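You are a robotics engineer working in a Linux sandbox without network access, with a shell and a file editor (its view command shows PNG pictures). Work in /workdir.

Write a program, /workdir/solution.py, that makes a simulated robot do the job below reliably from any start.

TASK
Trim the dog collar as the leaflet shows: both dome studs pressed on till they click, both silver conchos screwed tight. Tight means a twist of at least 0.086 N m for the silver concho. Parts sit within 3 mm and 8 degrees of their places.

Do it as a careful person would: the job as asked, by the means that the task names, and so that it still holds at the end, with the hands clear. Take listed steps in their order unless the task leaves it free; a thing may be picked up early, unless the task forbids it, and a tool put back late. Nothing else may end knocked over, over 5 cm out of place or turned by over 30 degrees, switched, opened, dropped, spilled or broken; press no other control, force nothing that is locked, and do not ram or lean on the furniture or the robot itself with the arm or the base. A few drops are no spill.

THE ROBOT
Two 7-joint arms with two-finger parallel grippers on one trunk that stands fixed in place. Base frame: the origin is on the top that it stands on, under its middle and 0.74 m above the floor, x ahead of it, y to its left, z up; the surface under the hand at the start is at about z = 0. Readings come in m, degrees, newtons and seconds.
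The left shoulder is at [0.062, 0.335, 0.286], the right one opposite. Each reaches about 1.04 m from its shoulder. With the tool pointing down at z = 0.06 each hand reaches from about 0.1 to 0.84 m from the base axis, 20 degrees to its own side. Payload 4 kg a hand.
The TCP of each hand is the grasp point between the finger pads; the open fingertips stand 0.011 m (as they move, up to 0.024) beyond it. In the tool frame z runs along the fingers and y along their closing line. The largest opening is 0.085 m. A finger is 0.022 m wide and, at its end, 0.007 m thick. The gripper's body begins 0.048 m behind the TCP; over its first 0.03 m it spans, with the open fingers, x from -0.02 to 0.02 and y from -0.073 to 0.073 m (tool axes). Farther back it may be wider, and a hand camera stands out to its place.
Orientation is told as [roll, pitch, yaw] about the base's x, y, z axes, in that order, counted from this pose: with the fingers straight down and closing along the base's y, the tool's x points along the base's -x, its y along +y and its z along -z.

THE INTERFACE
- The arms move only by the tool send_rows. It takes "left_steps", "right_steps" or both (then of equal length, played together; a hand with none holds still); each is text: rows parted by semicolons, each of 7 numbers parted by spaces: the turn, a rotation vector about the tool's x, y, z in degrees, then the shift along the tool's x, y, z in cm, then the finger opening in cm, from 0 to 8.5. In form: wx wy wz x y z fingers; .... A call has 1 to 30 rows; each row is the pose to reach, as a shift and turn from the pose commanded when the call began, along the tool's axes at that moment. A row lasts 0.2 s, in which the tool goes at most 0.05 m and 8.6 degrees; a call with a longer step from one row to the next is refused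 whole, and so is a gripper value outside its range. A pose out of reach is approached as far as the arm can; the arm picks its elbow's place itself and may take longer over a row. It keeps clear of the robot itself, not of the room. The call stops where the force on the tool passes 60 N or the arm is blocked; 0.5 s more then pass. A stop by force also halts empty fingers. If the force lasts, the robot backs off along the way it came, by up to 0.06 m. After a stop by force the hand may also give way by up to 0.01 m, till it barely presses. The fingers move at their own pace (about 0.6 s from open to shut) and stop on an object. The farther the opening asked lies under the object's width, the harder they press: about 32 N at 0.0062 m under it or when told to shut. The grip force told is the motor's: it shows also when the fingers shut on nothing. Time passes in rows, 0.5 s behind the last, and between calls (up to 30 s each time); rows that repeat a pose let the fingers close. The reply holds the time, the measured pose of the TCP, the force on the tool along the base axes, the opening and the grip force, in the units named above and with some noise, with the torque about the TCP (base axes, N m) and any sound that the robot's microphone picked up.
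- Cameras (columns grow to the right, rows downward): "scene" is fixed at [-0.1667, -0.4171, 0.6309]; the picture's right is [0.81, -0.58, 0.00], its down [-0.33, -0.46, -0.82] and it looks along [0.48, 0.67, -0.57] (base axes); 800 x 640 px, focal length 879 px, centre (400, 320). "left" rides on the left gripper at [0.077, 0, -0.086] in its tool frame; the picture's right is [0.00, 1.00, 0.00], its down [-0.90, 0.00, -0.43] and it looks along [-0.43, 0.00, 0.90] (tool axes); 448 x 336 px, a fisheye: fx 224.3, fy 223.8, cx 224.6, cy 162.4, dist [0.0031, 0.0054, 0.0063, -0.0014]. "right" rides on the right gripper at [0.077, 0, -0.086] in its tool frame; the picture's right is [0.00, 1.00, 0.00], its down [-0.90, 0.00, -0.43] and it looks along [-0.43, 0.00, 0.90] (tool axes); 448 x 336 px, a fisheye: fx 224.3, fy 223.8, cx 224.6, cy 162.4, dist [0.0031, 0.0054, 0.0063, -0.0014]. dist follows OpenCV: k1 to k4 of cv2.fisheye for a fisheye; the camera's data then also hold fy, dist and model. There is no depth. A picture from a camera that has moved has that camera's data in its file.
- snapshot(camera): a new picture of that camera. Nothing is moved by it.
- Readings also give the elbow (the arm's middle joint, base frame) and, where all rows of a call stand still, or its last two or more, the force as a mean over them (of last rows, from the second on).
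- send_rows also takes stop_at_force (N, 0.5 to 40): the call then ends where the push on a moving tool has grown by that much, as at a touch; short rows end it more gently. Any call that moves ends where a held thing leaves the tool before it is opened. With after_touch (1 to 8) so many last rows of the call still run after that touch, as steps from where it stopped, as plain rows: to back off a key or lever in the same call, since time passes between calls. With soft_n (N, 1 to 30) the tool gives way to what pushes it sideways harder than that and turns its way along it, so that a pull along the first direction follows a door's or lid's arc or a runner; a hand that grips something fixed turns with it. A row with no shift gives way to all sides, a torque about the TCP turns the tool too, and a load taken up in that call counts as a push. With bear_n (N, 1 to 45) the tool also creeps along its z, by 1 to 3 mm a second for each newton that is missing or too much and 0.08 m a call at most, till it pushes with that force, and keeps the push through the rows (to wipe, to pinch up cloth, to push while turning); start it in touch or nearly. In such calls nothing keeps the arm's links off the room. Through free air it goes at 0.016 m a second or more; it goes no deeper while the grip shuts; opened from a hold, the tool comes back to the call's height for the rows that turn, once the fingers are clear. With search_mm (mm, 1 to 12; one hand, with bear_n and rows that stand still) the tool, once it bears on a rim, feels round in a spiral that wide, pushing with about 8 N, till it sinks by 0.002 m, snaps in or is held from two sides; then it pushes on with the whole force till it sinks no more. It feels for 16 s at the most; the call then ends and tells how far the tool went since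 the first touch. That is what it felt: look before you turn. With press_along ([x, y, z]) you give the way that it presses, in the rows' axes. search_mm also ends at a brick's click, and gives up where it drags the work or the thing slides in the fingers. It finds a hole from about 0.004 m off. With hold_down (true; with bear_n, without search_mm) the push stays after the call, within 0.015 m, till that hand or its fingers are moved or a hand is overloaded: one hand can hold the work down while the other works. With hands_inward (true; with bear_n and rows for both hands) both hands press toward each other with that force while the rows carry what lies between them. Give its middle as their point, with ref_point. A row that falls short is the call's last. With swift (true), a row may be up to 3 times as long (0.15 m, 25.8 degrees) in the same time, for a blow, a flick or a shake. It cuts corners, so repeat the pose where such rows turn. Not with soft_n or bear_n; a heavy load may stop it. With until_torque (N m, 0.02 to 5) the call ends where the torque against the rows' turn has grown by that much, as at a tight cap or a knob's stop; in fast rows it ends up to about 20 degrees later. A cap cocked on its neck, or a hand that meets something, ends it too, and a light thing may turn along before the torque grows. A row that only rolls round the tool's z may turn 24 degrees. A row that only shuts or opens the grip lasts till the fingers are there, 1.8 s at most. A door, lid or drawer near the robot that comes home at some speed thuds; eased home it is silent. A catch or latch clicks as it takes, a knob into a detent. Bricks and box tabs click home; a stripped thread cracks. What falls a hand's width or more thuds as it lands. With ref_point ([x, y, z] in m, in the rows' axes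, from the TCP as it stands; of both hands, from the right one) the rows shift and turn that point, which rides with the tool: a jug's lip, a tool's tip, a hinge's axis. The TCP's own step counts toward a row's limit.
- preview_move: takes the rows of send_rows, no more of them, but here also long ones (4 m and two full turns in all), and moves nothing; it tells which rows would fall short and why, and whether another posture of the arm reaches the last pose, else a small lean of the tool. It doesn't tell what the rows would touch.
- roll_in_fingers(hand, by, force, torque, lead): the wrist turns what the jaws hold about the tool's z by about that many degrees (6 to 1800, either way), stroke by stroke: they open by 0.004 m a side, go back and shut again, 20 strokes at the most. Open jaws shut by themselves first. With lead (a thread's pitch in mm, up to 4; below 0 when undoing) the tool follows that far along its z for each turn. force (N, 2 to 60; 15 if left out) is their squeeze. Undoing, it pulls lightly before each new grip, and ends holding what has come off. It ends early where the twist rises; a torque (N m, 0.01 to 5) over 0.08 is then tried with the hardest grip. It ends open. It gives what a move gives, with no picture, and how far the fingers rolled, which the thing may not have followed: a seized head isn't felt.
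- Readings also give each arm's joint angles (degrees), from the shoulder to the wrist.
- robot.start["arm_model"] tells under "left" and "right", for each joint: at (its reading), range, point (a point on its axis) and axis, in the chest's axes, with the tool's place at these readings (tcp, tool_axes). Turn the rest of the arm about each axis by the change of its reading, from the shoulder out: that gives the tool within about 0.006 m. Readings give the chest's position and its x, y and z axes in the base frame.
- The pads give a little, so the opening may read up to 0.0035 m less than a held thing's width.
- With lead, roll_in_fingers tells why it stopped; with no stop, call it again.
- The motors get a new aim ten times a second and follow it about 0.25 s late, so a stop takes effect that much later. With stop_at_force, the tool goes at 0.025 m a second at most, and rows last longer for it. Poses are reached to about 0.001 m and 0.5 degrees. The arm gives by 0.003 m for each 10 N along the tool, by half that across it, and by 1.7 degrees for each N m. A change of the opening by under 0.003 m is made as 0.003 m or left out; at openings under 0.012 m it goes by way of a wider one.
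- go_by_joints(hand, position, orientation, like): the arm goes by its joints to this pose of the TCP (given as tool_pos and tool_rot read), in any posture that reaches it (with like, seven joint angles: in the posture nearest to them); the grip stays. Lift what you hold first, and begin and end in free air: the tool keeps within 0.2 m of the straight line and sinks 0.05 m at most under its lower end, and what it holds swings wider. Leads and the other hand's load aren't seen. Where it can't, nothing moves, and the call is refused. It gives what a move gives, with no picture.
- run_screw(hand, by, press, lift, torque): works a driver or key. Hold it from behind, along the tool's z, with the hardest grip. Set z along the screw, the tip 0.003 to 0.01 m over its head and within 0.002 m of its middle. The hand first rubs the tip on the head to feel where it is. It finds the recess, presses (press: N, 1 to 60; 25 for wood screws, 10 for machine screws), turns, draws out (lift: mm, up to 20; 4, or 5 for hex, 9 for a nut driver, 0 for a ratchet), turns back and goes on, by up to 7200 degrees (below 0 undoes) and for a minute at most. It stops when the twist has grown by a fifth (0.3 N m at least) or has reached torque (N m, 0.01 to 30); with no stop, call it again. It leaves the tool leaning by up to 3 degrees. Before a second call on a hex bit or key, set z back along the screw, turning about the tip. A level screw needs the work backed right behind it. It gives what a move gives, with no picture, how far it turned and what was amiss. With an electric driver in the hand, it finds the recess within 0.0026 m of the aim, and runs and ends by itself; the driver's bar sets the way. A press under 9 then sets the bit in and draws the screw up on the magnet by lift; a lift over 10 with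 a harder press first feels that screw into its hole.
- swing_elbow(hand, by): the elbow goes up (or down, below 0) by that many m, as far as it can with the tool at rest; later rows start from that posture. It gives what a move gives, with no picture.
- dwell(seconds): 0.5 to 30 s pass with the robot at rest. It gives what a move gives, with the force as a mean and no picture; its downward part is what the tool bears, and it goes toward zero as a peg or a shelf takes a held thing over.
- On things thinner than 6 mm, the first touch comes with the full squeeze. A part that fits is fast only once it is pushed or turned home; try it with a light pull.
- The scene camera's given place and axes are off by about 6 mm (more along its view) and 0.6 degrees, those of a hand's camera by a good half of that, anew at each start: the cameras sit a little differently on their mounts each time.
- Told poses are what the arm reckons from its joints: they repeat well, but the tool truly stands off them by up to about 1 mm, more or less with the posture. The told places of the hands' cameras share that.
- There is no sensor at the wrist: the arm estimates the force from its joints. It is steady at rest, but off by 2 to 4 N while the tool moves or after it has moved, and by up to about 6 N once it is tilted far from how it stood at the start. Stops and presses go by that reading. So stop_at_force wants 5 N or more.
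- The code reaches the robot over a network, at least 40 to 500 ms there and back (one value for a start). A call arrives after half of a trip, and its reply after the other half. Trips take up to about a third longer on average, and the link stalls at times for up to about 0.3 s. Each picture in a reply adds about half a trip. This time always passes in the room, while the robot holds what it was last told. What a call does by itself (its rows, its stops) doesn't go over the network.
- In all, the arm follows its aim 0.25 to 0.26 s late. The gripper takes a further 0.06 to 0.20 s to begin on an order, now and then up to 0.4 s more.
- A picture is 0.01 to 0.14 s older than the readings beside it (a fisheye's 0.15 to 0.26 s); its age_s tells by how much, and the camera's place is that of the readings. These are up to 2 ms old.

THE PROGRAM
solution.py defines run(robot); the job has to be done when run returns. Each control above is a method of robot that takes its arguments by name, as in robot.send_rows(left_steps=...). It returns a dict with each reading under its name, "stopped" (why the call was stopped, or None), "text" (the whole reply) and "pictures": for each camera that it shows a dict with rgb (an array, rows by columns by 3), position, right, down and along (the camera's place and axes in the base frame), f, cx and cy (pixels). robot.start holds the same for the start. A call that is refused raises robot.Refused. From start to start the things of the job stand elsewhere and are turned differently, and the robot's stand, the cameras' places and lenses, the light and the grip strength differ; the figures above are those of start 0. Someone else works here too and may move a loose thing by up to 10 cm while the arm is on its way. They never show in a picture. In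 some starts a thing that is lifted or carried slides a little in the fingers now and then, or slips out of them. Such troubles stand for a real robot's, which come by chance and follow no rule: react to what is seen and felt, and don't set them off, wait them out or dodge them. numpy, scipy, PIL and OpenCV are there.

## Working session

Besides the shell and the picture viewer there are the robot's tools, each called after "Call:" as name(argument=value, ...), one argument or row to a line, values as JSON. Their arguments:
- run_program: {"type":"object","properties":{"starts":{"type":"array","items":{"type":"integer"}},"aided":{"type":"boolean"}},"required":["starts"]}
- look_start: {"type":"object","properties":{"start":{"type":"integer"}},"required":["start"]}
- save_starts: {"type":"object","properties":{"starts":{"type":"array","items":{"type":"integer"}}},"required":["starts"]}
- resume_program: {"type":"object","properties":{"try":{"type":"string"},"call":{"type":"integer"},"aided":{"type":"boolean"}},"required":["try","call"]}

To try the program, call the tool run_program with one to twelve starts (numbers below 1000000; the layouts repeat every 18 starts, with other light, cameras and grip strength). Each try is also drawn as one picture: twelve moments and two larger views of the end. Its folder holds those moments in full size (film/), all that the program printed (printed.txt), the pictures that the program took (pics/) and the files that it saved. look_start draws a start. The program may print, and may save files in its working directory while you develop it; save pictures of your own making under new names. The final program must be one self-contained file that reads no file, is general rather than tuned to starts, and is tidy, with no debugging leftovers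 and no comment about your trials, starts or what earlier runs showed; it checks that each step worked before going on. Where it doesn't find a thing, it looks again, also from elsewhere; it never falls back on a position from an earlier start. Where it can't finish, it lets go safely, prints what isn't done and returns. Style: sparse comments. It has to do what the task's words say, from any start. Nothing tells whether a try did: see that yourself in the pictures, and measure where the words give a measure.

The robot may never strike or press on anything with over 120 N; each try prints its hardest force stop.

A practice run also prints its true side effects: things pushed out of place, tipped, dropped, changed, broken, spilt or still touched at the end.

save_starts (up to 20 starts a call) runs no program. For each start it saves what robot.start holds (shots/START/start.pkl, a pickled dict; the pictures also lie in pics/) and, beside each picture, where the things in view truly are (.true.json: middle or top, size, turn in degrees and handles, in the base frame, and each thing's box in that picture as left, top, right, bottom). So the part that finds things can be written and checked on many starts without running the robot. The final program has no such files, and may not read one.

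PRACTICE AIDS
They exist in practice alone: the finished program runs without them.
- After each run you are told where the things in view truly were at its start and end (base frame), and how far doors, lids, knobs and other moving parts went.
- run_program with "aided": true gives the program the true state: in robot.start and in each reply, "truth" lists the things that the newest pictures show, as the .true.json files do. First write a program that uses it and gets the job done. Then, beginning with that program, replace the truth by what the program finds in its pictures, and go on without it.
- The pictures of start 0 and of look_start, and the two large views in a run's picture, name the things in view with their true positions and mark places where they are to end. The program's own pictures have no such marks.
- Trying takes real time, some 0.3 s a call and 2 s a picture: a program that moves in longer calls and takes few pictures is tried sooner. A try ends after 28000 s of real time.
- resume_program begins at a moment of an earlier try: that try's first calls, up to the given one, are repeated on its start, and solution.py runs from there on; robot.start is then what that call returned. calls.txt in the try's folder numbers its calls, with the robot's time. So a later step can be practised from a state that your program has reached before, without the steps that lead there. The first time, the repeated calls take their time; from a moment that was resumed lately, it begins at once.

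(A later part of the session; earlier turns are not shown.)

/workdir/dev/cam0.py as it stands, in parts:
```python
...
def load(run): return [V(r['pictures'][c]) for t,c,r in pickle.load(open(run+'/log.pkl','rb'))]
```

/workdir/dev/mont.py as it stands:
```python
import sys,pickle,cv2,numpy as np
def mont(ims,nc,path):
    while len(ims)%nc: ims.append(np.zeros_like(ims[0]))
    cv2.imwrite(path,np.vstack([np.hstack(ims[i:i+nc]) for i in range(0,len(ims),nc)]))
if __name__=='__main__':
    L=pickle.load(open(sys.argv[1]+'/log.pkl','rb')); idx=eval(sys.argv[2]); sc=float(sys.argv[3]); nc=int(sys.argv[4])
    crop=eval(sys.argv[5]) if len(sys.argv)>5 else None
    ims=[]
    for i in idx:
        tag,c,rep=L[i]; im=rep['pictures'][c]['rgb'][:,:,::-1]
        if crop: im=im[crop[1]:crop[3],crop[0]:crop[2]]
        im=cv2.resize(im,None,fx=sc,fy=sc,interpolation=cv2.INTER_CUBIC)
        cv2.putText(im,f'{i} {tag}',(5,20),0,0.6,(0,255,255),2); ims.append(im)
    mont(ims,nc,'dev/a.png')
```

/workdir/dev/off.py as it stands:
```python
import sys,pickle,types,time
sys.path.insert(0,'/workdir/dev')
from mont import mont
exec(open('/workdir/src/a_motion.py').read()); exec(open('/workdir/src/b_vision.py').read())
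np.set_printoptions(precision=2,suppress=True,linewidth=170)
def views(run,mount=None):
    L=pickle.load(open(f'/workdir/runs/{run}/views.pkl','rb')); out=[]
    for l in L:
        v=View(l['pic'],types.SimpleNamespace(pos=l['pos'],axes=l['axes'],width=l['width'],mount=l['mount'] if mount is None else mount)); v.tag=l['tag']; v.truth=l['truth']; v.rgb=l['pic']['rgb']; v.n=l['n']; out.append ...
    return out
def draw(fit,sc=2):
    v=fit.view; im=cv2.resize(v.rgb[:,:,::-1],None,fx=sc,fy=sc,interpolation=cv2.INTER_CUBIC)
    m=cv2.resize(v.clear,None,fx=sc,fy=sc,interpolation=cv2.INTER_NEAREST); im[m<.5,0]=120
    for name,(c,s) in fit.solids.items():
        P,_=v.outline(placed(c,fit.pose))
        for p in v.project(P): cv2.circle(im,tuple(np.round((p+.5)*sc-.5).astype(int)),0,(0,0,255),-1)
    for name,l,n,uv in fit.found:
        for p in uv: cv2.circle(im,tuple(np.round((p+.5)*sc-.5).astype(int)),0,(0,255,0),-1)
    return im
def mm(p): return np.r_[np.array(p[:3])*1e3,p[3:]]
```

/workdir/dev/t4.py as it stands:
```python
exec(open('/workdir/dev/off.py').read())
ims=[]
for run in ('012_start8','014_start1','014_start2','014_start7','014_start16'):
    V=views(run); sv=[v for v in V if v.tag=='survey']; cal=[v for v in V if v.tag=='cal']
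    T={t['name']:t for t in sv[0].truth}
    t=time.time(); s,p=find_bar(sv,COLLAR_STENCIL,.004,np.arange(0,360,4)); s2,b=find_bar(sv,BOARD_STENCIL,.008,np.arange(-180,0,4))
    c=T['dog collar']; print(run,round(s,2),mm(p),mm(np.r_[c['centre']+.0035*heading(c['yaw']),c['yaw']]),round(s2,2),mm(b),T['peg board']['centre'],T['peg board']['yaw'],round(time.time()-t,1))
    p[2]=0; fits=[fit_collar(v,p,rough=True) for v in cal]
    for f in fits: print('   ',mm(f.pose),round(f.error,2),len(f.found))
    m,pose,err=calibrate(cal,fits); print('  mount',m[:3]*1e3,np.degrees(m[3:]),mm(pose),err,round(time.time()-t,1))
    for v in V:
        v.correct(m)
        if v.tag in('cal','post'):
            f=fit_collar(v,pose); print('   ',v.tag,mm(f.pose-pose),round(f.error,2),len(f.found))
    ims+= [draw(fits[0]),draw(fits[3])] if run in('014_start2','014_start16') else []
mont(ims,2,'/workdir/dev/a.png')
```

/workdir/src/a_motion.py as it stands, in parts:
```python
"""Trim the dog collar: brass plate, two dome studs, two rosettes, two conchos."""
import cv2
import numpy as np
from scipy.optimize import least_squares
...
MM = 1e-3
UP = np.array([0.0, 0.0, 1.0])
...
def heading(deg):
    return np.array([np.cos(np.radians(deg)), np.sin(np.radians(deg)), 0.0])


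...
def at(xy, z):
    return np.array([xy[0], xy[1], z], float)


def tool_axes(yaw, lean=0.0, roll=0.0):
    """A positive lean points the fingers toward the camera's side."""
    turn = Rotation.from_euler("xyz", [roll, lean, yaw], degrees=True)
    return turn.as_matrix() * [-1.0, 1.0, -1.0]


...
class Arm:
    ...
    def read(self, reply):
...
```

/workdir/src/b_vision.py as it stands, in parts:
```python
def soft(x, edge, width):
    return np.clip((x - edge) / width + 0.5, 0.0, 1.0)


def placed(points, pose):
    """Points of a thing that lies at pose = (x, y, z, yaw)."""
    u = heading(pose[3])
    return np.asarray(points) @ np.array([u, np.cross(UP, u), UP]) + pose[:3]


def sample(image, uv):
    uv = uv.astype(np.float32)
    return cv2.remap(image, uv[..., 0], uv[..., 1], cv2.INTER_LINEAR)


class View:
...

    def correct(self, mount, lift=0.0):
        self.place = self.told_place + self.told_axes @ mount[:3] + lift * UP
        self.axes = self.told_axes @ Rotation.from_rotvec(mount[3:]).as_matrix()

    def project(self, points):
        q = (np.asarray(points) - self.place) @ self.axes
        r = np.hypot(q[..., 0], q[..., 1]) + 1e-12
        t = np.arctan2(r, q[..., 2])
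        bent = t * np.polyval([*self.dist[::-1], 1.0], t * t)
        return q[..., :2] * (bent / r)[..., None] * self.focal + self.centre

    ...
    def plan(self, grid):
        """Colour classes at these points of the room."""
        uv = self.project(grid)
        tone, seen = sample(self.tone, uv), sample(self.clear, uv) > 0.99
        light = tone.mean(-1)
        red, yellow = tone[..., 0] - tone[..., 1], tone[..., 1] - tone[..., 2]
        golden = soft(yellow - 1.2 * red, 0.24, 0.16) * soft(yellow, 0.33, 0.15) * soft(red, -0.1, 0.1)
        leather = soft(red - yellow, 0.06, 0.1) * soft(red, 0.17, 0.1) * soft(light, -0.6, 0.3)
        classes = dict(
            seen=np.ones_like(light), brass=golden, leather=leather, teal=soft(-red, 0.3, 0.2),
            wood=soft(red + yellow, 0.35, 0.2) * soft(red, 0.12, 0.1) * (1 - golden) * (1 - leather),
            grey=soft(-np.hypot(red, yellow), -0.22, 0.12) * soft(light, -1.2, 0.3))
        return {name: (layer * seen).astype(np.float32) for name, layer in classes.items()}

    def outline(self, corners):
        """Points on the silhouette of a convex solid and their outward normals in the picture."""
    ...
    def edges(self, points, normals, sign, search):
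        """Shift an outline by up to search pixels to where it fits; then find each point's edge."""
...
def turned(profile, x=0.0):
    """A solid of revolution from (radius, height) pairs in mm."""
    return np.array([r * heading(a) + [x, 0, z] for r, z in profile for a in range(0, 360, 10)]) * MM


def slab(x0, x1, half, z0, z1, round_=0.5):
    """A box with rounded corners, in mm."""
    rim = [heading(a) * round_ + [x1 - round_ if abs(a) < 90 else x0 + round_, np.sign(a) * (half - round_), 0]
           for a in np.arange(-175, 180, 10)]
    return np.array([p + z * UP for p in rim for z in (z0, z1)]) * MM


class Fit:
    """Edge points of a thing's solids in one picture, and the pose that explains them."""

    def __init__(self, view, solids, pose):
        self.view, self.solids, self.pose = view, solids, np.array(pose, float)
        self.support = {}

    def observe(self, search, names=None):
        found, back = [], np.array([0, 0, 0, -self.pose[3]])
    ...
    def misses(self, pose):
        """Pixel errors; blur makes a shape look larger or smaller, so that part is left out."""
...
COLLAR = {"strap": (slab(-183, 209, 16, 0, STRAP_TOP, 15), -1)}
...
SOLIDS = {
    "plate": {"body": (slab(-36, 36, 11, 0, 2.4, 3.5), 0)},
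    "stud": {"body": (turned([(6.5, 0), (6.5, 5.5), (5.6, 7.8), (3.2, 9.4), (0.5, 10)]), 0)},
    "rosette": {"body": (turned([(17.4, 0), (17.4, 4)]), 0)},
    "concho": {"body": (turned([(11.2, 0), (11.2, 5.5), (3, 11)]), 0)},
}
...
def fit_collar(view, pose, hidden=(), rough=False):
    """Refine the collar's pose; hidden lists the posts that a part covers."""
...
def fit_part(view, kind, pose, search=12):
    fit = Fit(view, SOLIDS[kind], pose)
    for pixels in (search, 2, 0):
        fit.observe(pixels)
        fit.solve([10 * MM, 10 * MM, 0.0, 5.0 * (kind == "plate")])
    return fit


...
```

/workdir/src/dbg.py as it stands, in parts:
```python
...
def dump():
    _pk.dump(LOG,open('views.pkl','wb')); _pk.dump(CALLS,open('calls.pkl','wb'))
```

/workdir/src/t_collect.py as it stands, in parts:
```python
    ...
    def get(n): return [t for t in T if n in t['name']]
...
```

```bash
cd /workdir; python3 - <<'E'
s=open('src/b_vision.py').read()
s=s.replace("leather = soft(red - yellow, 0.06, 0.1) * soft(red, 0.17, 0.1) * soft(light, -0.6, 0.3)","leather = soft(red - yellow, 0.08, 0.08) * soft(red, 0.13, 0.08) * soft(-light, 0.3, 0.3)")
s=s.replace("wood=soft(red + yellow, 0.35, 0.2) * soft(red, 0.12, 0.1)","wood=soft(red + yellow, 0.28, 0.15) * soft(red, 0.11, 0.08)")
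open('src/b_vision.py','w').write(s)
s=open('dev/t4.py').read()
s=s.replace("np.arange(0,360,4))","np.arange(0,180,4))")
s=s.replace("    p[2]=0; fits","""    p[2]=0; q=np.r_[placed([[.026,0,0]],p)[0],p[3]-180]
    sup=[sum(sum(v for k,v in fit_collar(w,x,rough=True).support.items()) for w in cal[:2]) for x in(p,q)]; print('  dir',sup); p=(p,q)[np.argmax(sup)]
    fits""")
open('dev/t4.py','w').write(s)
E
python3 dev/t4.py
```

```text
012_start8 0.6 [220.   60.    4.  124.5] [218.04  64.9    6.   124.  ] 0.44 [404.   82.    8.  -90.5] [0.405, 0.08, 0.01] -90.0 0.7
  dir [np.float64(6.182018937999799), np.float64(6.57167623390194)]
    [217.07  66.84   8.77 -55.66] 0.1 5
    [209.28  81.33   5.87 -55.63] 0.06 1
    [208.32  83.51   7.51 -55.6 ] 0.03 1
    [200.64  86.77  -0.9  -55.65] 0.08 1
    [195.5   96.01   7.   -55.69] 0.05 1
    [204.35  79.89   6.16 -55.68] 0.06 1
  mount [-1.69 -2.66  8.22] [-0.12 -0.3   0.29] [218.11  64.11   0.   -56.05] 0.10498725145595625 1.3
    cal [ 0.07 -0.09  0.35  0.03] 0.11 5
    cal [ 0.06 -0.07  0.06  0.01] 0.14 4
    cal [-0.04  0.09  0.34  0.09] 0.08 5
    cal [-0.01  0.14  0.11 -0.02] 0.13 5
    cal [ 0.08  0.3   0.9  -0.06] 0.16 4
    cal [ 0.04 -0.17 -0.18 -0.01] 0.1 5
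    post [ 4.82 -4.95 -0.82 -0.14] 0.21 1
    post [0.15 0.33 0.38 0.02] 0.21 4
    post [-0.18 -0.23 -0.01 -0.03] 0.15 5
014_start1 0.57 [178.  344.    4.   90.5] [180.  342.5   6.   90. ] 0.51 [254. 292.   8. -90.] [0.257, 0.293, 0.01] -90.0 0.7
  dir [np.float64(10.56607142857143), np.float64(1.6758196721311474)]
    [178.02 344.53  -0.59  90.27] 0.12 7
    [178.35 345.09  -2.13  90.34] 0.15 4
    [178.6  345.38  -2.54  90.14] 0.17 4
    [179.71 345.57  -0.92  90.07] 0.15 5
    [179.85 345.25  -0.97  90.14] 0.11 7
    [180.76 343.96   2.46  90.07] 0.19 3
  mount [-0.22  1.36 -0.49] [ 0.09  0.18 -0.09] [178.65 344.91   0.    90.31] 0.1752985217185039 1.3
    cal [-0.39 -0.16  0.93  0.08] 0.13 7
    cal [-0.   -0.2  -0.99  0.16] 0.16 4
    cal [-0.11 -0.19 -1.42 -0.01] 0.18 4
    cal [ 0.11 -0.11 -0.3  -0.09] 0.12 4
    cal [-0.01  0.09 -0.34 -0.04] 0.11 7
    cal [ 0.86 -0.47  2.63 -0.15] 0.17 3
    post [ 0.46 -0.88 -0.12 -0.11] 0.2 4
    post [ 0.69 -0.87  1.08 -0.08] 0.19 6
014_start2 0.6 [190. 202.   4.  93.] [191.88 203.5    6.    92.  ] 0.5 [304.   82.    8.  -89.5] [0.305, 0.08, 0.01] -90.0 0.7
  dir [np.float64(11.432153614457832), np.float64(2.106372549019608)]
    [191.06 205.94   1.7   92.78] 0.1 7
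    [192.39 205.38   2.96  92.73] 0.13 5
    [193.19 203.98   1.19  92.62] 0.14 7
    [192.82 201.09   3.6   92.83] 0.07 5
    [190.01 200.42   1.6   92.77] 0.1 7
    [187.88 200.25   0.48  92.64] 0.13 5
  mount [-5.17 -1.15  2.02] [-0.12  0.77 -0.87] [189.68 203.29   0.    93.79] 0.16824893618315173 1.5
    cal [ 0.48 -0.09 -0.68  0.02] 0.11 7
    cal [-0.34 -0.06  0.86  0.03] 0.13 5
    cal [ 0.    0.44 -0.69 -0.05] 0.14 7
    cal [0.41 0.06 1.32 0.06] 0.09 5
    cal [-0.03 -0.04 -0.37  0.02] 0.11 7
    cal [-0.32 -0.55 -1.16 -0.07] 0.15 5
    post [-2.38  0.08 -1.75 -0.01] 0.15 4
    post [-0.47 -0.71 -0.98 -0.08] 0.11 6
    post [ 1.38 -0.06  0.39 -0.01] 0.17 6
014_start7 0.64 [236. 106.   4.  98.] [237.51 109.47   6.    98.  ] 0.5 [346.  170.    8.  -92.5] [0.347, 0.172, 0.01] -93.0 0.7
  dir [np.float64(10.374781819586037), np.float64(2.562202380952381)]
    [236.21 108.84   4.43  97.93] 0.07 5
    [235.99 112.26   8.    98.04] 0.17 4
    [238.89 112.78   6.43  97.93] 0.12 7
    [241.93 111.24   7.67  98.  ] 0.11 7
    [242.51 108.17   7.09  97.95] 0.1 7
    [241.67 106.02   8.05  97.92] 0.11 4
  mount [-0.69  0.45  8.1 ] [ 0.02  0.29 -1.09] [238.65 109.04   0.    99.12] 0.15037990531345166 1.4
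    cal [ 0.37  0.14 -0.27 -0.04] 0.07 7
    cal [-0.33  0.17  0.8   0.03] 0.17 3
    cal [-0.1  -0.03 -0.72 -0.08] 0.13 7
    cal [0.08 0.03 0.17 0.04] 0.1 6
    cal [ 0.01 -0.11 -0.26  0.  ] 0.1 7
    cal [ 0.29 -0.38  1.22 -0.06] 0.12 4
    post [-2.97 -0.42 -1.5  -0.03] 0.19 4
    post [-0.55 -0.95 -1.12 -0.12] 0.12 5
    post [ 0.54  0.29  0.34 -0.1 ] 0.15 5
014_start16 0.58 [210. 372.   4.  98.] [205.49 392.53   6.   -82.  ] 0.5 [346. 274.   8. -87.] [0.351, 0.268, 0.01] -87.0 0.7
  dir [np.float64(2.4375), np.float64(3.736260280599903)]
    [206.27 400.25  -1.79 -81.92] 0.09 3
    [209.75 399.58  -2.45 -81.92] 0.09 1
    [211.01 398.69  -0.9  -81.81] 0.15 1
    [210.72 392.94  -2.26 -81.69] 0.06 2
    [208.35 391.46  -3.39 -81.81] 0.07 5
    [205.71 392.51  -2.89 -81.95] 0.15 1
  mount [-4.38  1.05 -2.98] [-0.5   0.05  0.06] [207.39 396.23   0.   -81.91] 0.08896491621551647 1.2
    cal [-0.25 -0.39  1.66 -0.06] 0.08 2
    cal [-0.33  0.37  0.29  0.08] 0.1 1
    cal [-0.43  0.69  0.17  0.09] 0.16 1
    cal [-0.05 -0.26  0.09  0.07] 0.08 2
    cal [ 0.29 -0.6   0.57  0.06] 0.06 5
    cal [-0.02  0.02  0.1  -0.02] 0.29 1
    post [-1.64 -2.55  2.6  -0.09] 0.14 5
    post [-0.58 -1.36  2.11 -0.02] 0.13 4
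    post [-0.09 -0.94  0.54  0.03] 0.08 2
```

View /workdir/dev/a.png

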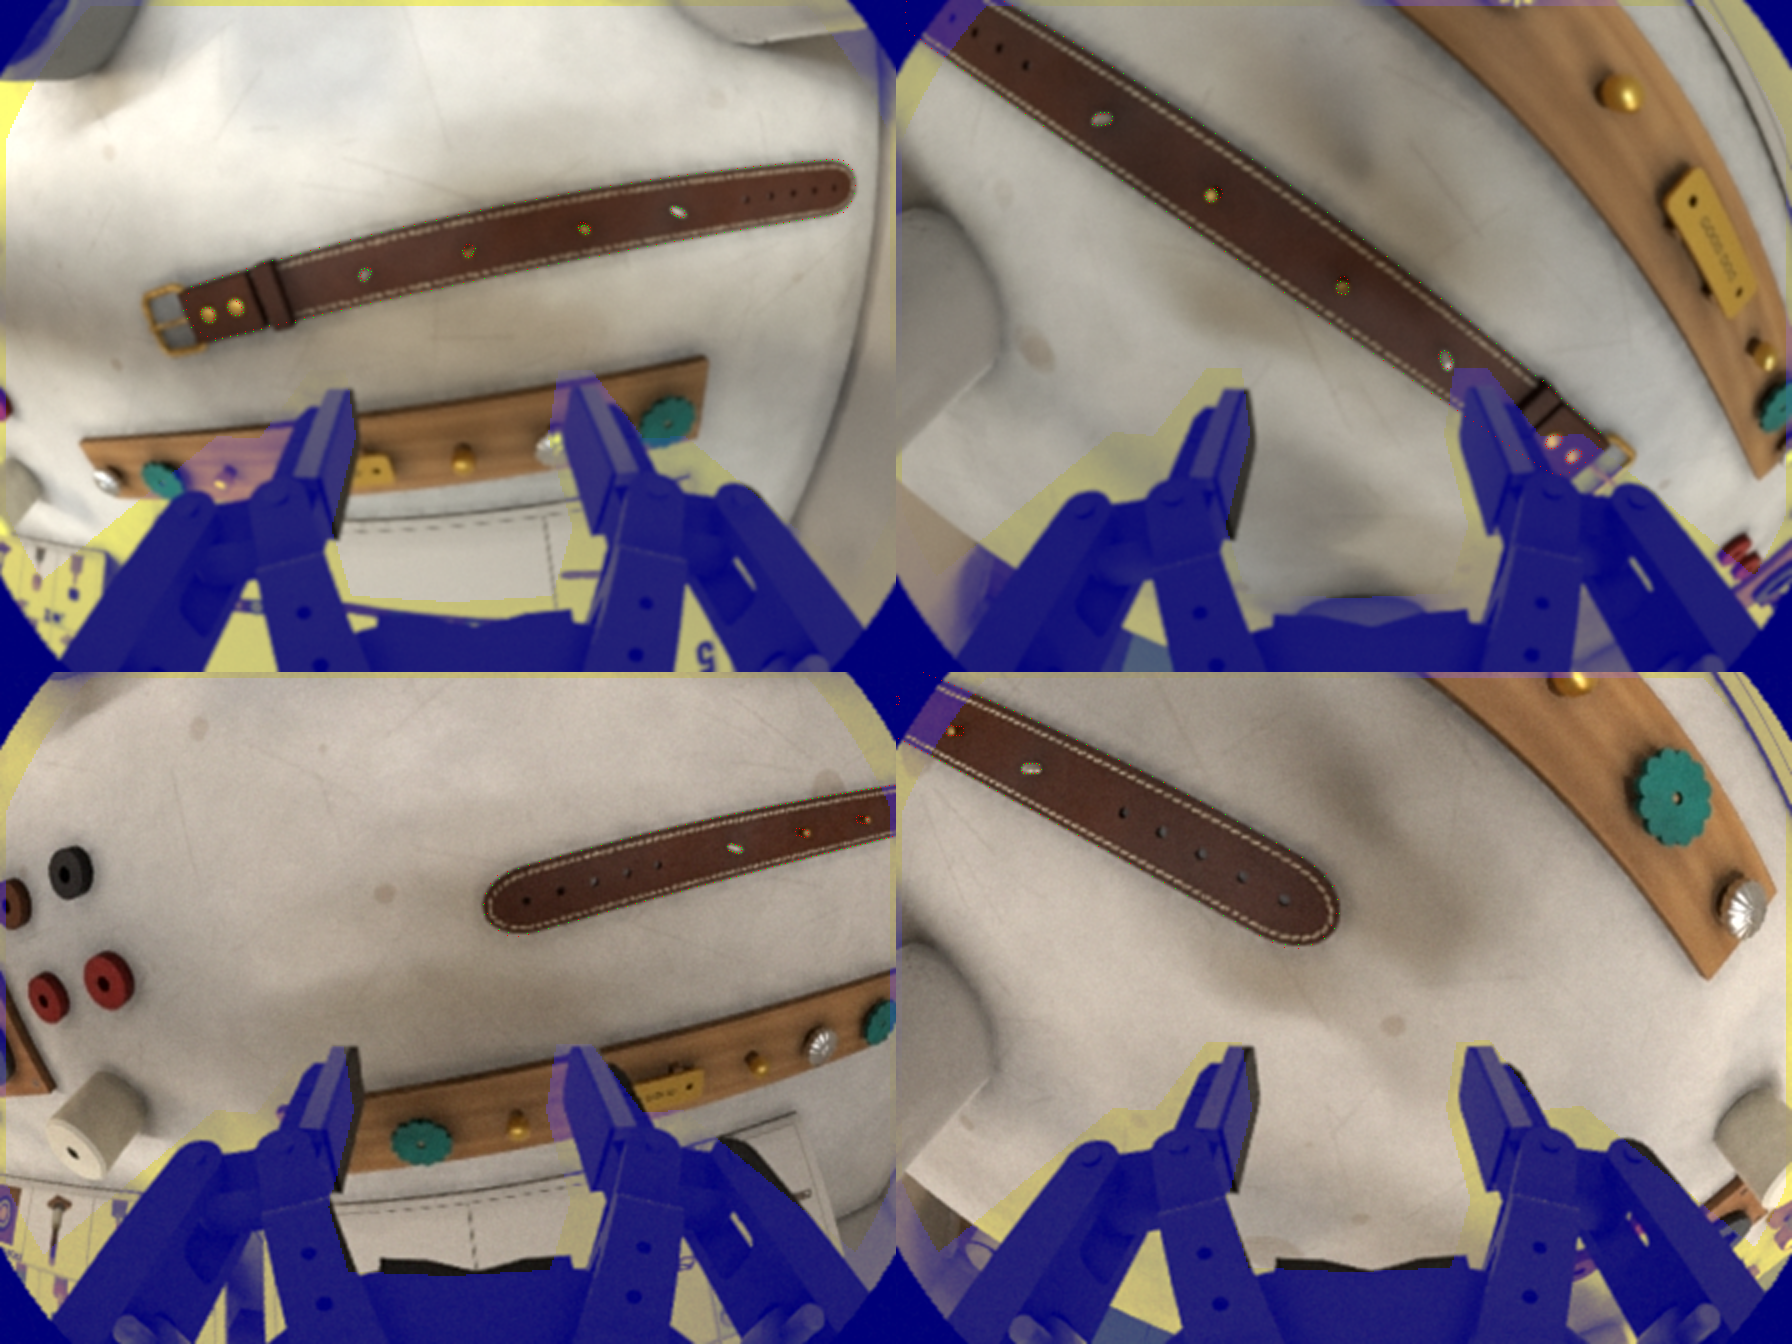

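```bash
cd /workdir; cat > dev/t7.py <<'E'
exec(open('/workdir/dev/off.py').read())
BOARD={"board":(slab(-222.5,222.5,30,0,8),0)}
def things(v):
    out=[]
    for t in v.truth:
        k=t['name'].split()[-1]
        if t['name']=='dog collar': out.append(('collar',COLLAR,np.r_[at(t['centre']+.0035*heading(t['yaw']),0),t['yaw']]))
        elif t['name']=='peg board': out.append(('board',BOARD,np.r_[at(t['centre'],0),t['yaw']]))
        elif k in SOLIDS: out.append((k,SOLIDS[k],np.r_[at(t['centre'],.017),t['yaw']]))
    return out
def bundle(V,TH,mount,extra=False,rounds=(8,3,0,0),poses=None):
    poses=np.array([t[2] for t in TH]) if poses is None else poses.copy(); f0=[v.focal.copy() for v in V]; ex=np.zeros(3); pv=np.zeros((len(V),6))
    for search in rounds:
        fits=[]
        for i,v in enumerate(V):
            v.correct(mount)
            for j,(k,so,_) in enumerate(TH):
                d=poses[j,:3]-v.place
                if k not in('collar','board') and -d[2]/np.linalg.norm(d)<.6: continue
                f=Fit(v,so,poses[j]); f.observe(search)
                if f.found: fits.append((i,j,f))
        sp=np.r_[[5*MM]*3,[.008]*3,np.array([.02,1.,1.])*extra,np.tile([10*MM,10*MM,0,2.],len(TH))]
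        def cost(x):
            y=x*sp; P=poses+y[9:].reshape(-1,4)
            for v,f in zip(V,f0): v.correct(y[:6]); v.focal=f*(1+y[6])
            return np.concatenate([.3*x]+[f.misses(P[j]) for i,j,f in fits])
        x0=np.zeros(len(sp)); x0[:6]=mount/sp[:6]
        x=least_squares(cost,x0,loss='soft_l1',f_scale=.4).x; r=cost(x); y=x*sp; mount=y[:6]; poses=poses+y[9:].reshape(-1,4)
    for v,f in zip(V,f0): v.focal=f
    return mount,poses,fits,np.median(abs(r)),y[6]
if __name__=='__main__':
  out={}
  for run in ('012_start8','014_start1','014_start2','014_start7','014_start16'):
    V=views(run); TH=things(V[0])
    m,P,fits,err,_=bundle(V,TH,np.zeros(6)); print(run,m[:3]*1e3,np.degrees(m[3:]),round(err,3),'pose-truth',np.mean([mm(p-t[2]) for p,t in zip(P,TH)],0),[round(p[3]-t[2][3],2) for p,t in zip(P,TH) if t[0] in('collar','board','plate')])
    out[run]=(m,P)
    for i,v in enumerate(V):
        if v.tag in SOLIDS:
            j=np.argmin(np.linalg.norm(P[:,:2]-v.place[:2],axis=1)+[9*(t[0]!=v.tag) for t in TH]); f=fit_part(v,v.tag,P[j]); print('  ',v.tag,mm(f.pose-P[j])[[0,1,3]],round(f.error,2),round(f.support['body'],2),end=';')
    print()
    m2,P2,fits,err,fs=bundle(V,TH,m,True,(0,),P); print('   free f',m2[:3]*1e3,np.degrees(m2[3:]),round(err,3),round(fs,4))
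    m2,P2,fits,err,fs=bundle(V[:7],TH,np.zeros(6)); print('   7 views',(m2-m)[:3]*1e3,np.degrees((m2-m)[3:]),round(err,3))
  pickle.dump(out,open('/workdir/dev/ref.pkl','wb'))
E
time python3 dev/t7.py
```

```text
012_start8 [-1.67 -3.07  7.89] [-0.27 -0.21 -0.18] 0.213 pose-truth [ 0.59 -0.33  0.   -2.21] [np.float64(0.41), np.float64(-0.1), np.float64(-0.01)]
   rosette [-0.08  0.09  0.  ] 0.62 0.98;   concho [-0.03  0.54  0.  ] 0.9 0.63;   stud [-0.03 -0.03  0.  ] 0.13 1.0;   plate [-0.04  0.42  0.07] 0.11 1.0;   stud [ 0.18 -0.2   0.  ] 0.23 1.0;   rosette [0.27 0.04 0.  ] 0.62 0.99;   concho [-0.03  1.21  0.  ] 0.78 0.62;
   free f [-1.67 -3.06  8.08] [-0.26 -0.21 -0.17] 0.215 -0.0008
   7 views [-0.51 -0.01 -0.54] [-0.01  0.17  0.03] 0.139
014_start1 [0.12 0.55 1.84] [-0.06  0.03  0.2 ] 0.222 pose-truth [-0.16  0.66  0.   -1.23] [np.float64(-0.03), np.float64(-0.12), np.float64(-0.18)]
   rosette [0.11 0.09 0.  ] 0.55 1.0;   concho [ 0.06 -0.53  0.  ] 0.83 0.58;   stud [0.12 0.04 0.  ] 0.07 1.0;   plate [-0.32  0.25 -0.13] 0.12 1.0;   stud [-0.11 -0.02  0.  ] 0.19 1.0;   rosette [ 0.25 -0.2   0.  ] 0.61 1.0;   concho [-0.27  2.63  0.  ] 0.77 0.65;
   free f [0.16 0.51 2.14] [-0.08  0.02  0.2 ] 0.225 -0.0015
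   7 views [ 0.72  0.11 -0.96] [-0.01 -0.31  0.59] 0.181
014_start2 [-3.82 -1.66  2.71] [-0.28  0.15  0.42] 0.25 pose-truth [-0.32 -0.76  0.   -3.72] [np.float64(0.34), np.float64(0.05), np.float64(-0.04)]
   rosette [0.45 0.04 0.  ] 0.58 1.0;   concho [-0.47 -0.91  0.  ] 0.67 0.64;   stud [ 0.23 -0.06  0.  ] 0.13 1.0;   plate [-0.04  0.24 -0.14] 0.15 1.0;   stud [-0.   -0.01  0.  ] 0.19 1.0;   rosette [ 0.16 -0.08  0.  ] 0.55 1.0;   concho [0.19 0.04 0.  ] 1.26 0.74;
   free f [-3.8  -1.66  2.87] [-0.28  0.15  0.42] 0.251 -0.0007
   7 views [ 1.19  0.09 -0.59] [ 0.03 -0.46  0.81] 0.207
014_start7 [0.36 0.09 9.2 ] [-0.02 -0.2   0.01] 0.245 pose-truth [ 1.45 -0.37  0.    4.2 ] [np.float64(-0.12), np.float64(0.25), np.float64(0.2)]
   rosette [0.06 0.09 0.  ] 0.68 0.98;   concho [0.19 1.24 0.  ] 0.58 0.46;   stud [ 0.19 -0.09  0.  ] 0.18 1.0;   plate [-0.33  0.36 -0.13] 0.13 1.0;   stud [ 0.1  -0.33  0.  ] 0.23 1.0;   rosette [0.35 0.06 0.  ] 0.58 0.95;   concho [-0.    0.35  0.  ] 0.55 0.6;
   free f [0.39 0.05 9.81] [-0.03 -0.2   0.  ] 0.237 -0.0031
   7 views [ 0.04  0.51 -0.96] [ 0.07 -0.   -0.1 ] 0.187
014_start16 [-4.09  1.76 -0.29] [-0.21 -0.04 -0.36] 0.246 pose-truth [ 0.83  1.05  0.   -1.56] [np.float64(0.5), np.float64(0.37), np.float64(0.31)]
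   rosette [-0.1   0.27  0.  ] 0.57 1.0;   concho [-0.03 -0.52  0.  ] 0.54 0.67;   stud [ 0.69 -0.27  0.  ] 0.18 1.0;   plate [-0.37  0.25 -0.05] 0.12 1.0;   stud [ 0.13 -0.18  0.  ] 0.29 1.0;   rosette [ 0.3  -0.19  0.  ] 0.63 1.0;   concho [-0.32  1.55  0.  ] 0.68 0.75;
   free f [-4.12  1.78 -0.68] [-0.2  -0.03 -0.35] 0.248 0.0017
   7 views [ 0.4  -0.24 -0.75] [-0.09 -0.07  0.06] 0.156
real	2m42.877s
user	3m52.127s
sys	0m0.127s
```

```bash
cd /workdir; cat > dev/t8.py <<'E'
exec(open('/workdir/dev/off.py').read())
ref=pickle.load(open('/workdir/dev/ref.pkl','rb')); ims=[]
for run in ('012_start8','014_start2','014_start7'):
    m,P=ref[run]; V=views(run,m)
    for v in V:
        if v.tag in('concho','rosette','stud'):
            j=np.argmin(np.linalg.norm(P[:,:2]-v.place[:2],axis=1)); z={'concho':.0225,'rosette':.021,'stud':.0225}[v.tag]
            r=np.arange(0,22,.25); a=np.arange(0,360,1.)
            pts=P[j,:3]*[1,1,0]+z*UP+np.array([[heading(x)*y*MM for y in r] for x in a]); t=sample(v.tone,v.project(pts))
            g=np.linalg.norm(np.diff(t,axis=1),axis=-1); k=r[1:]>{'concho':8,'rosette':12,'stud':4.5}[v.tag]
            e=(r[1:]-.125)[k][g[:,k].argmax(1)]; F=abs(np.fft.rfft(e-e.mean()))/180
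            print(run,v.tag,np.percentile(e,[10,50,90]),'harm',F[5:].argmax()+5,F[5:].max().round(2))
            if v.tag=='concho':
                f=fit_part(v,'concho',P[j]); c=v.project(P[j,:3]+.005*UP); im=draw(f,5); x,y=(c*5).astype(int); ims.append(im[y-160:y+160,x-160:x+160])
mont(ims,6,'/workdir/dev/a.png')
E
python3 dev/t8.py
```

```text
012_start8 rosette [16.12 17.38 17.88] harm 12 0.86
012_start8 concho [ 9.12 11.5  14.38] harm 10 0.49
012_start8 stud [6.12 6.38 6.62] harm 5 0.19
012_start8 stud [4.62 5.88 6.38] harm 10 0.18
012_start8 rosette [16.12 17.12 17.88] harm 12 0.85
012_start8 concho [ 8.88 10.88 13.62] harm 5 0.67
014_start2 rosette [16.12 17.38 17.9 ] harm 12 0.81
014_start2 concho [ 9.38 11.62 13.88] harm 18 0.37
014_start2 stud [5.38 6.38 6.62] harm 5 0.19
014_start2 stud [4.62 6.12 6.38] harm 5 0.14
014_start2 rosette [15.88 17.12 17.62] harm 12 0.79
014_start2 concho [ 9.38 10.88 14.12] harm 20 0.5
014_start7 rosette [16.38 17.62 18.12] harm 12 0.87
014_start7 concho [11.12 12.62 14.62] harm 15 0.4
014_start7 stud [5.6  6.38 6.88] harm 5 0.21
014_start7 stud [4.88 6.12 6.62] harm 5 0.25
014_start7 rosette [16.12 17.12 18.12] harm 12 0.79
014_start7 concho [ 8.88 11.38 14.38] harm 14 0.41
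```

View /workdir/dev/a.png

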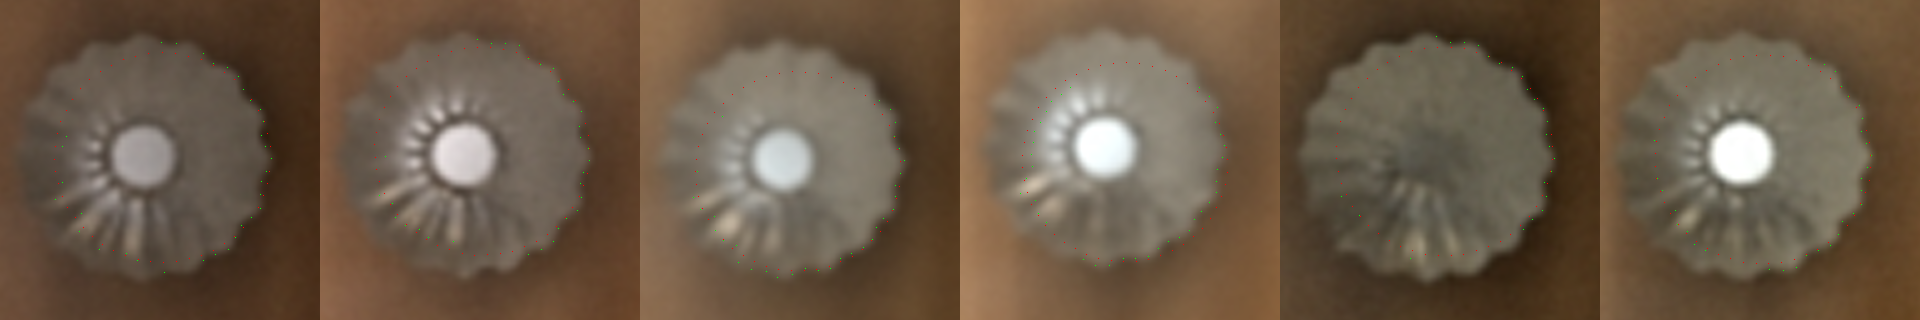

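```bash
cd /workdir; python3 - <<'E'
s=open('src/b_vision.py').read()
i=s.index('class Fit:')
s=s[:i]+'''@dataclass(frozen=True)
class Kind:
    """A sort of part; lengths in mm, heights from its foot."""
    name: str
    colour: str
    solid: np.ndarray
    size: tuple
    width: float
    tips: float
    seat: float
    post_top: float


STRAP_TOP, BOARD_TOP, PEDESTAL_TOP = 4.3, 8.0, 17.0
BRASS_POST, STEEL_POST = 27.0, 76.0
PLATE = Kind("plate", "brass", slab(-36, 36, 11, 0, 2.4, 3.5), (72, 22), 22.0, -1.8, 4.6, 12.0)
STUD = Kind("stud", "brass", turned([(6.3, 0), (6.3, 5.5), (5.4, 7.8), (3.2, 9.4), (0.5, 10)]),
            (11, 11), 13.0, 0.7, 7.0, 12.0)
ROSETTE = Kind("rosette", "teal", turned([(17.2, 0), (17.2, 4)]), (29, 29), 36.0, -2.2, 4.5, 13.0)
CONCHO = Kind("concho", "grey", turned([(12.7, 0), (12.7, 4.5), (3.5, 11)]), (21, 21), 23.0, 1.2, 8.5, 13.0)

BARE_COLLAR = {"strap": (slab(-183, 209, 16, 0, STRAP_TOP, 15), -1)}
BARE_COLLAR.update({("rivet", x): (turned([(4.3, 9.0)], x), 1) for x in (-167, -149)})
BARE_COLLAR.update({("post", x): (turned([(2, STRAP_TOP), (2, 11.3), (1.2, 12.3)], x), 1)
                    for x in (-STEEL_POST, -BRASS_POST, BRASS_POST, STEEL_POST)})
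BOARD = {"board": (slab(-222.5, 222.5, 30, 0, BOARD_TOP), 0)}
BOARD_PLACES = np.array([-192.5, -127.5, -74.5, 2.5, 79.5, 135.5, 197.5]) * MM
COLLAR_STENCIL = [("leather", -183, 209, 14, 2.0), ("leather", -210, 235, 27, -1.0),
                  ("leather", -183, 209, 20, 1.0), ("seen", -183, 209, 14, -0.5)]
BOARD_STENCIL = [("wood", -222, 222, 28, 2.0), ("wood", -245, 245, 46, -1.0),
                 ("wood", -226, 226, 34, 1.0), ("seen", -222, 222, 28, -0.5)]


class Fit:
    """Edge points of a thing's solids in one picture, and the pose that explains them."""

    def __init__(self, view, solids, pose):
        self.view, self.solids, self.pose = view, solids, np.array(pose, float)

    def observe(self, search, names=None):
        self.support, self.found = {}, []
        for name, (corners, sign) in self.solids.items():
            if names and name not in names:
                continue
            points, normals = self.view.outline(placed(corners, self.pose))
            uv, good, seen = self.view.edges(points, normals, sign, search)
            if seen.sum() < 8 or seen.mean() < 0.2:
                continue
            self.support[name] = good.sum() / seen.sum()
            if good.sum() >= max(7, 0.4 * seen.sum()):
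                local = placed(points - self.pose[:3], [0, 0, 0, -self.pose[3]])
                closed = max(0.0, 1 - 2.5 * np.linalg.norm(normals[good].mean(0)))
                self.found.append((local[good], normals[good], uv[good], closed))
        return self

    def misses(self, pose):
        """Pixel errors; blur makes a shape look larger or smaller, so that part is left out."""
        errors = [np.zeros(1)]
        for local, normals, uv, closed in self.found:
            error = ((self.view.project(placed(local, pose)) - uv) * normals).sum(1)
            errors.append((error - closed * error.mean()) * min(1.0, np.sqrt(40 / len(error))))
        return np.concatenate(errors)

    def refine(self, searches, spread, names=None):
        """Observe and solve in turn; spread is how far x, y, z and yaw may be off."""
        for search in searches:
            start = self.observe(search, names).pose
            cost = lambda x: np.r_[self.misses(start + x * spread), 0.5 * x]
            self.pose = start + spread * least_squares(cost, np.zeros(4), loss="soft_l1", f_scale=0.5).x
        return self

    def quality(self):
        return np.mean(list(self.support.values())) if self.support else 0.0


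def fit_collar(view, solids, pose, height=0.5 * MM):
    fit = Fit(view, solids, pose).refine((8, 2), [3 * MM, 3 * MM, height / 3, 2.0], ["strap"])
    return fit.refine((8, 2, 0), [3 * MM, 3 * MM, height, 1.0])


def fit_part(view, kind, pose, search=6):
    fit = Fit(view, {"body": (kind.solid, 0)}, pose)
    return fit.refine((search, 2, 0), [10 * MM, 10 * MM, 0.0, 5.0 * (kind is PLATE)])


def floor_grid(middle, half, z, pixel):
    x, y = (np.arange(-round(h / pixel), round(h / pixel) + 1) * pixel for h in half)
    x, y = np.meshgrid(x + middle[0], y + middle[1], indexing="ij")
    return np.stack([x, y, np.full_like(x, z)], -1)


def merged(views, grid):
    """Colour classes from several pictures, the steepest view weighing most."""
    total, weights = {}, 1e-12
    for view in views:
        layers = view.plan(grid)
        rays = grid - view.place
        weight = layers["seen"] * (rays[..., 2] ** 2 / (rays ** 2).sum(-1)) ** 6
        weights = weights + weight
        for name, layer in layers.items():
            total[name] = total.get(name, 0) + weight * layer
    return {name: (layer / weights).astype(np.float32) for name, layer in total.items()}


def scan(layers, grid, stencil, yaws, allowed=True):
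    """(score, pose) where a stencil of (class, x0, x1, half width, weight) boxes in mm fits best."""
    pixel = grid[1, 0, 0] - grid[0, 0, 0]
    size = max(np.hypot(max(-x0, x1), half) for _, x0, x1, half, _ in stencil) * MM
    cells = floor_grid((0, 0), (size, size), 0.0, pixel)
    _, x0, x1, half, weight = stencil[0]
    ideal = weight * (x1 - x0) * 2 * half * (MM / pixel) ** 2
    best = (-np.inf, None)
    for yaw in yaws:
        u, v = cells @ heading(yaw), abs(cells @ heading(yaw + 90))
        kernels = {}
        for name, x0, x1, half, weight in stencil:
            box = soft(u, x0 * MM, pixel) * soft(-u, -x1 * MM, pixel) * soft(-v, -half * MM, pixel)
            kernels[name] = kernels.get(name, 0) + weight * box
        score = sum(cv2.filter2D(layers[name], -1, k, borderType=cv2.BORDER_CONSTANT)
                    for name, k in kernels.items()) / ideal * allowed
        cell = np.unravel_index(np.argmax(score), score.shape)
        if score[cell] > best[0]:
            best = (score[cell], np.r_[grid[cell], yaw])
    return best


def find_bar(views, stencil, z):
    """A long thing anywhere on the bench; its yaw lies between -180 and 0."""
    middle, yaws = (0.3, 0.15), np.arange(-180, 0, 4)
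    for half, pixel in (((0.35, 0.65), 4 * MM), ((0.26, 0.26), 2 * MM)):
        grid = floor_grid(middle, half, z * MM, pixel)
        score, pose = scan(merged(views, grid), grid, stencil, yaws)
        middle, yaws = pose[:2], pose[3] + np.arange(-3, 3.1, 0.5)
    return score, pose * [1, 1, 0, 1]


def part_stencil(kind):
    a, b = np.array(kind.size) / 2
    inner, outer = (0.2 * b + 1, 0.6 * b + 5)
    return [(kind.colour, -a, a, b, 1.0), (kind.colour, -a - outer, a + outer, b + outer, -0.5),
            (kind.colour, -a - inner, a + inner, b + inner, 0.5)]


def calibrate(views, things):
    """How the camera really sits on the hand, from (solids, pose) things seen from many sides."""
    spread = np.r_[[5 * MM] * 3, [0.007] * 3, [10 * MM, 10 * MM, 0.0, 2.0] * len(things)]
    poses = lambda x: (x * spread)[6:].reshape(-1, 4) + [pose for _, pose in things]
    x = np.zeros(len(spread))

    def cost(x):
        for view in views:
            view.correct((x * spread)[:6])
        now = poses(x)
        return np.concatenate([0.3 * x] + [fit.misses(now[k]) for k, fit in fits])

    for search in (12, 8, 3, 0):
        fits = [(k, Fit(view, things[k][0], pose).observe(search))
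                for view in views for k, pose in enumerate(poses(x))]
        x = least_squares(cost, x, loss="soft_l1", f_scale=0.4, max_nfev=12).x
        error = np.median(abs(cost(x)))
    return (x * spread)[:6], poses(x), error


'''
s=s.replace('''    u = heading(pose[3])
    return np.asarray(points) @ np.array([u, np.cross(UP, u), UP]) + pose[:3]''','''    c, s, _ = heading(pose[3])
    return np.asarray(points) @ np.array([[c, s, 0], [-s, c, 0], [0, 0, 1]]) + pose[:3]''')
s=s.replace('''        bent = t * np.polyval([*self.dist[::-1], 1.0], t * t)
''','''        k, t2 = self.dist, t * t
        bent = t * (1 + t2 * (k[0] + t2 * (k[1] + t2 * (k[2] + t2 * k[3]))))
''')
s=s.replace("    def correct(self, mount, lift=0.0):\n        self.place = self.told_place + self.told_axes @ mount[:3] + lift * UP","    def correct(self, mount):\n        self.place = self.told_place + self.told_axes @ mount[:3]")
open('src/b_vision.py','w').write(s)
s=open('src/a_motion.py').read()
s=s.replace("import cv2\n","from dataclasses import dataclass\n\nimport cv2\n")
s=s.replace("@dataclass(frozen=True)","@dataclass(eq=False)")
open('src/a_motion.py','w').write(s)
s=open('src/b_vision.py').read().replace("@dataclass(frozen=True)","@dataclass(eq=False)"); open('src/b_vision.py','w').write(s)
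E
cat > dev/t9.py <<'E'
exec(open('/workdir/dev/off.py').read())
ref=pickle.load(open('/workdir/dev/ref.pkl','rb'))
K={k.name:k for k in(PLATE,STUD,ROSETTE,CONCHO)}
def nadir_err(v,m,m2):
    v.correct(m); out=[]
    for d in(.11,.17):
        v.correct(m); P=v.place-d*UP; uv=v.project(P); v.correct(m2)
        x=least_squares(lambda x:v.project(P+[x[0]*MM,x[1]*MM,0])-uv,[0,0]).x; out.append(v.tool_axes[:2,:2].T@x)
    return np.r_[out[0],out[1],(v.place-P)[2]*1e3-170]
for run in ref:
    m,P=ref[run]; V=views(run,np.zeros(6)); t=time.time()
    s,c=find_bar(V[:1],COLLAR_STENCIL,4); s2,b=find_bar(V[:1],BOARD_STENCIL,8)
    q=np.r_[placed([[.026,0,0]],c)[0],c[3]+180]
    sup=[np.mean([fit_collar(w,BARE_COLLAR,x,6*MM).quality() for w in V[1:7]]) for x in(c,q)]; c=(c,q)[np.argmax(sup)]
    print(run,np.array(sup))
    for name,sel in(('all',V),('8',V[:1]+V[1:7:2]+[V[6],V[-2],V[-4],V[-5]])):
        for v in V: v.correct(np.zeros(6))
        t=time.time(); m2,P2,err=calibrate(sel,[(BARE_COLLAR,c),(BOARD,b)])
        print('  ',name,m2[:3]*1e3,np.degrees(m2[3:]),round(err,2),'vs ref',nadir_err(V[3],m,m2),round(time.time()-t,1))
    for v in V:
        v.correct(m)
        if v.tag in K:
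            k=K[v.tag]; j=np.argmin(np.linalg.norm(P[:,:2]-v.place[:2],axis=1)+9*(P[:,2]<.01)); g=floor_grid(P[j,:2]+[.01,-.012],(.07,.07),.021,.001)
            s,p=scan(v.plan(g),g,part_stencil(k),np.arange(-180,0,3) if k is PLATE else [0],np.linalg.norm(g[...,:2]-g[70,70,:2],axis=-1)<.03); p[2]=.017
            f=fit_part(v,k,p); print('  ',v.tag,round(s,2),mm(f.pose-P[j])[:2],round(f.quality(),2),end=';')
    print()
E
python3 dev/t9.py
```

```text
012_start8 [0.42 0.79]
   all [-1.66 -3.23  7.89] [-0.31 -0.21 -0.18] 0.18 vs ref [ 0.06  0.01  0.02  0.01 -0.07] 1.5
   8 [-1.8  -3.47  7.54] [-0.35 -0.12 -0.16] 0.16 vs ref [0.35 0.04 0.26 0.13 0.14] 0.7
   rosette 0.91 [-0.03  0.09] 0.99;   concho 0.98 [-2.08  0.5 ] 0.98;   stud 0.91 [-0.04 -0.04] 1.0;   plate 0.92 [-0.04  0.42] 1.0;   stud 0.9 [ 0.19 -0.26] 1.0;   rosette 0.9 [0.33 0.03] 1.0;   concho 0.98 [-1.99  0.68] 1.0;
014_start1 [0.56 0.93]
   all [-0.04  0.6   1.58] [-0.06  0.09  0.21] 0.18 vs ref [ 0.08 -0.05  0.08  0.01  0.26] 1.1
   8 [0.35 0.13 1.09] [-0.19  0.03  0.25] 0.14 vs ref [0.46 0.25 0.32 0.26 0.5 ] 0.6
   rosette 0.91 [0.1  0.07] 1.0;   concho 0.98 [-1.55  0.7 ] 1.0;   stud 0.91 [0.13 0.06] 1.0;   plate 0.95 [-0.32  0.26] 1.0;   stud 0.92 [-0.11 -0.02] 0.96;   rosette 0.9 [ 0.2  -0.21] 0.99;   concho 0.97 [-1.83  1.38] 1.0;
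014_start2 [0.22 0.93]
   all [-3.69 -1.8   2.58] [-0.3   0.13  0.42] 0.22 vs ref [0.14 0.08 0.12 0.06 0.06] 1.3
   8 [-3.44 -2.03  1.94] [-0.38  0.09  0.42] 0.19 vs ref [0.47 0.26 0.36 0.21 0.54] 0.6
   rosette 0.91 [0.45 0.  ] 1.0;   concho 0.98 [-2.01  0.49] 0.88;   stud 0.89 [ 0.25 -0.06] 1.0;   plate 0.97 [-0.04  0.24] 1.0;   stud 0.9 [-0.02 -0.02] 1.0;   rosette 0.9 [ 0.17 -0.08] 1.0;   concho 0.98 [-2.18  1.61] 0.98;
014_start7 [0.26 0.82]
   all [0.31 0.16 9.15] [ 0.   -0.18  0.02] 0.21 vs ref [ 0.01 -0.    0.03  0.02  0.08] 1.3
   8 [0.37 0.11 9.02] [ 0.01 -0.15 -0.05] 0.15 vs ref [0.13 0.04 0.16 0.06 0.17] 0.7
   rosette 0.92 [0.07 0.08] 1.0;   concho 0.98 [-1.67  0.65] 1.0;   stud 0.93 [ 0.18 -0.1 ] 1.0;   plate 0.89 [-0.33  0.36] 1.0;   stud 0.92 [ 0.09 -0.32] 1.0;   rosette 0.91 [0.47 0.05] 1.0;   concho 0.97 [-2.14  0.87] 0.98;
014_start16 [0.87 0.4 ]
   all [-4.2   1.69 -0.29] [-0.22 -0.02 -0.36] 0.17 vs ref [ 0.05 -0.08  0.04 -0.07 -0.03] 1.1
   8 [-3.42  1.47 -1.22] [-0.3  -0.16 -0.24] 0.1 vs ref [0.49 0.55 0.4  0.49 0.72] 0.5
   rosette 0.9 [-0.09  0.28] 1.0;   concho 0.98 [-1.83  0.93] 0.96;   stud 0.91 [ 0.7  -0.26] 1.0;   plate 0.94 [-0.37  0.25] 1.0;   stud 0.91 [ 0.1  -0.11] 1.0;   rosette 0.91 [ 0.3  -0.15] 1.0;   concho 0.97 [-2.03  0.57] 0.96;
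```

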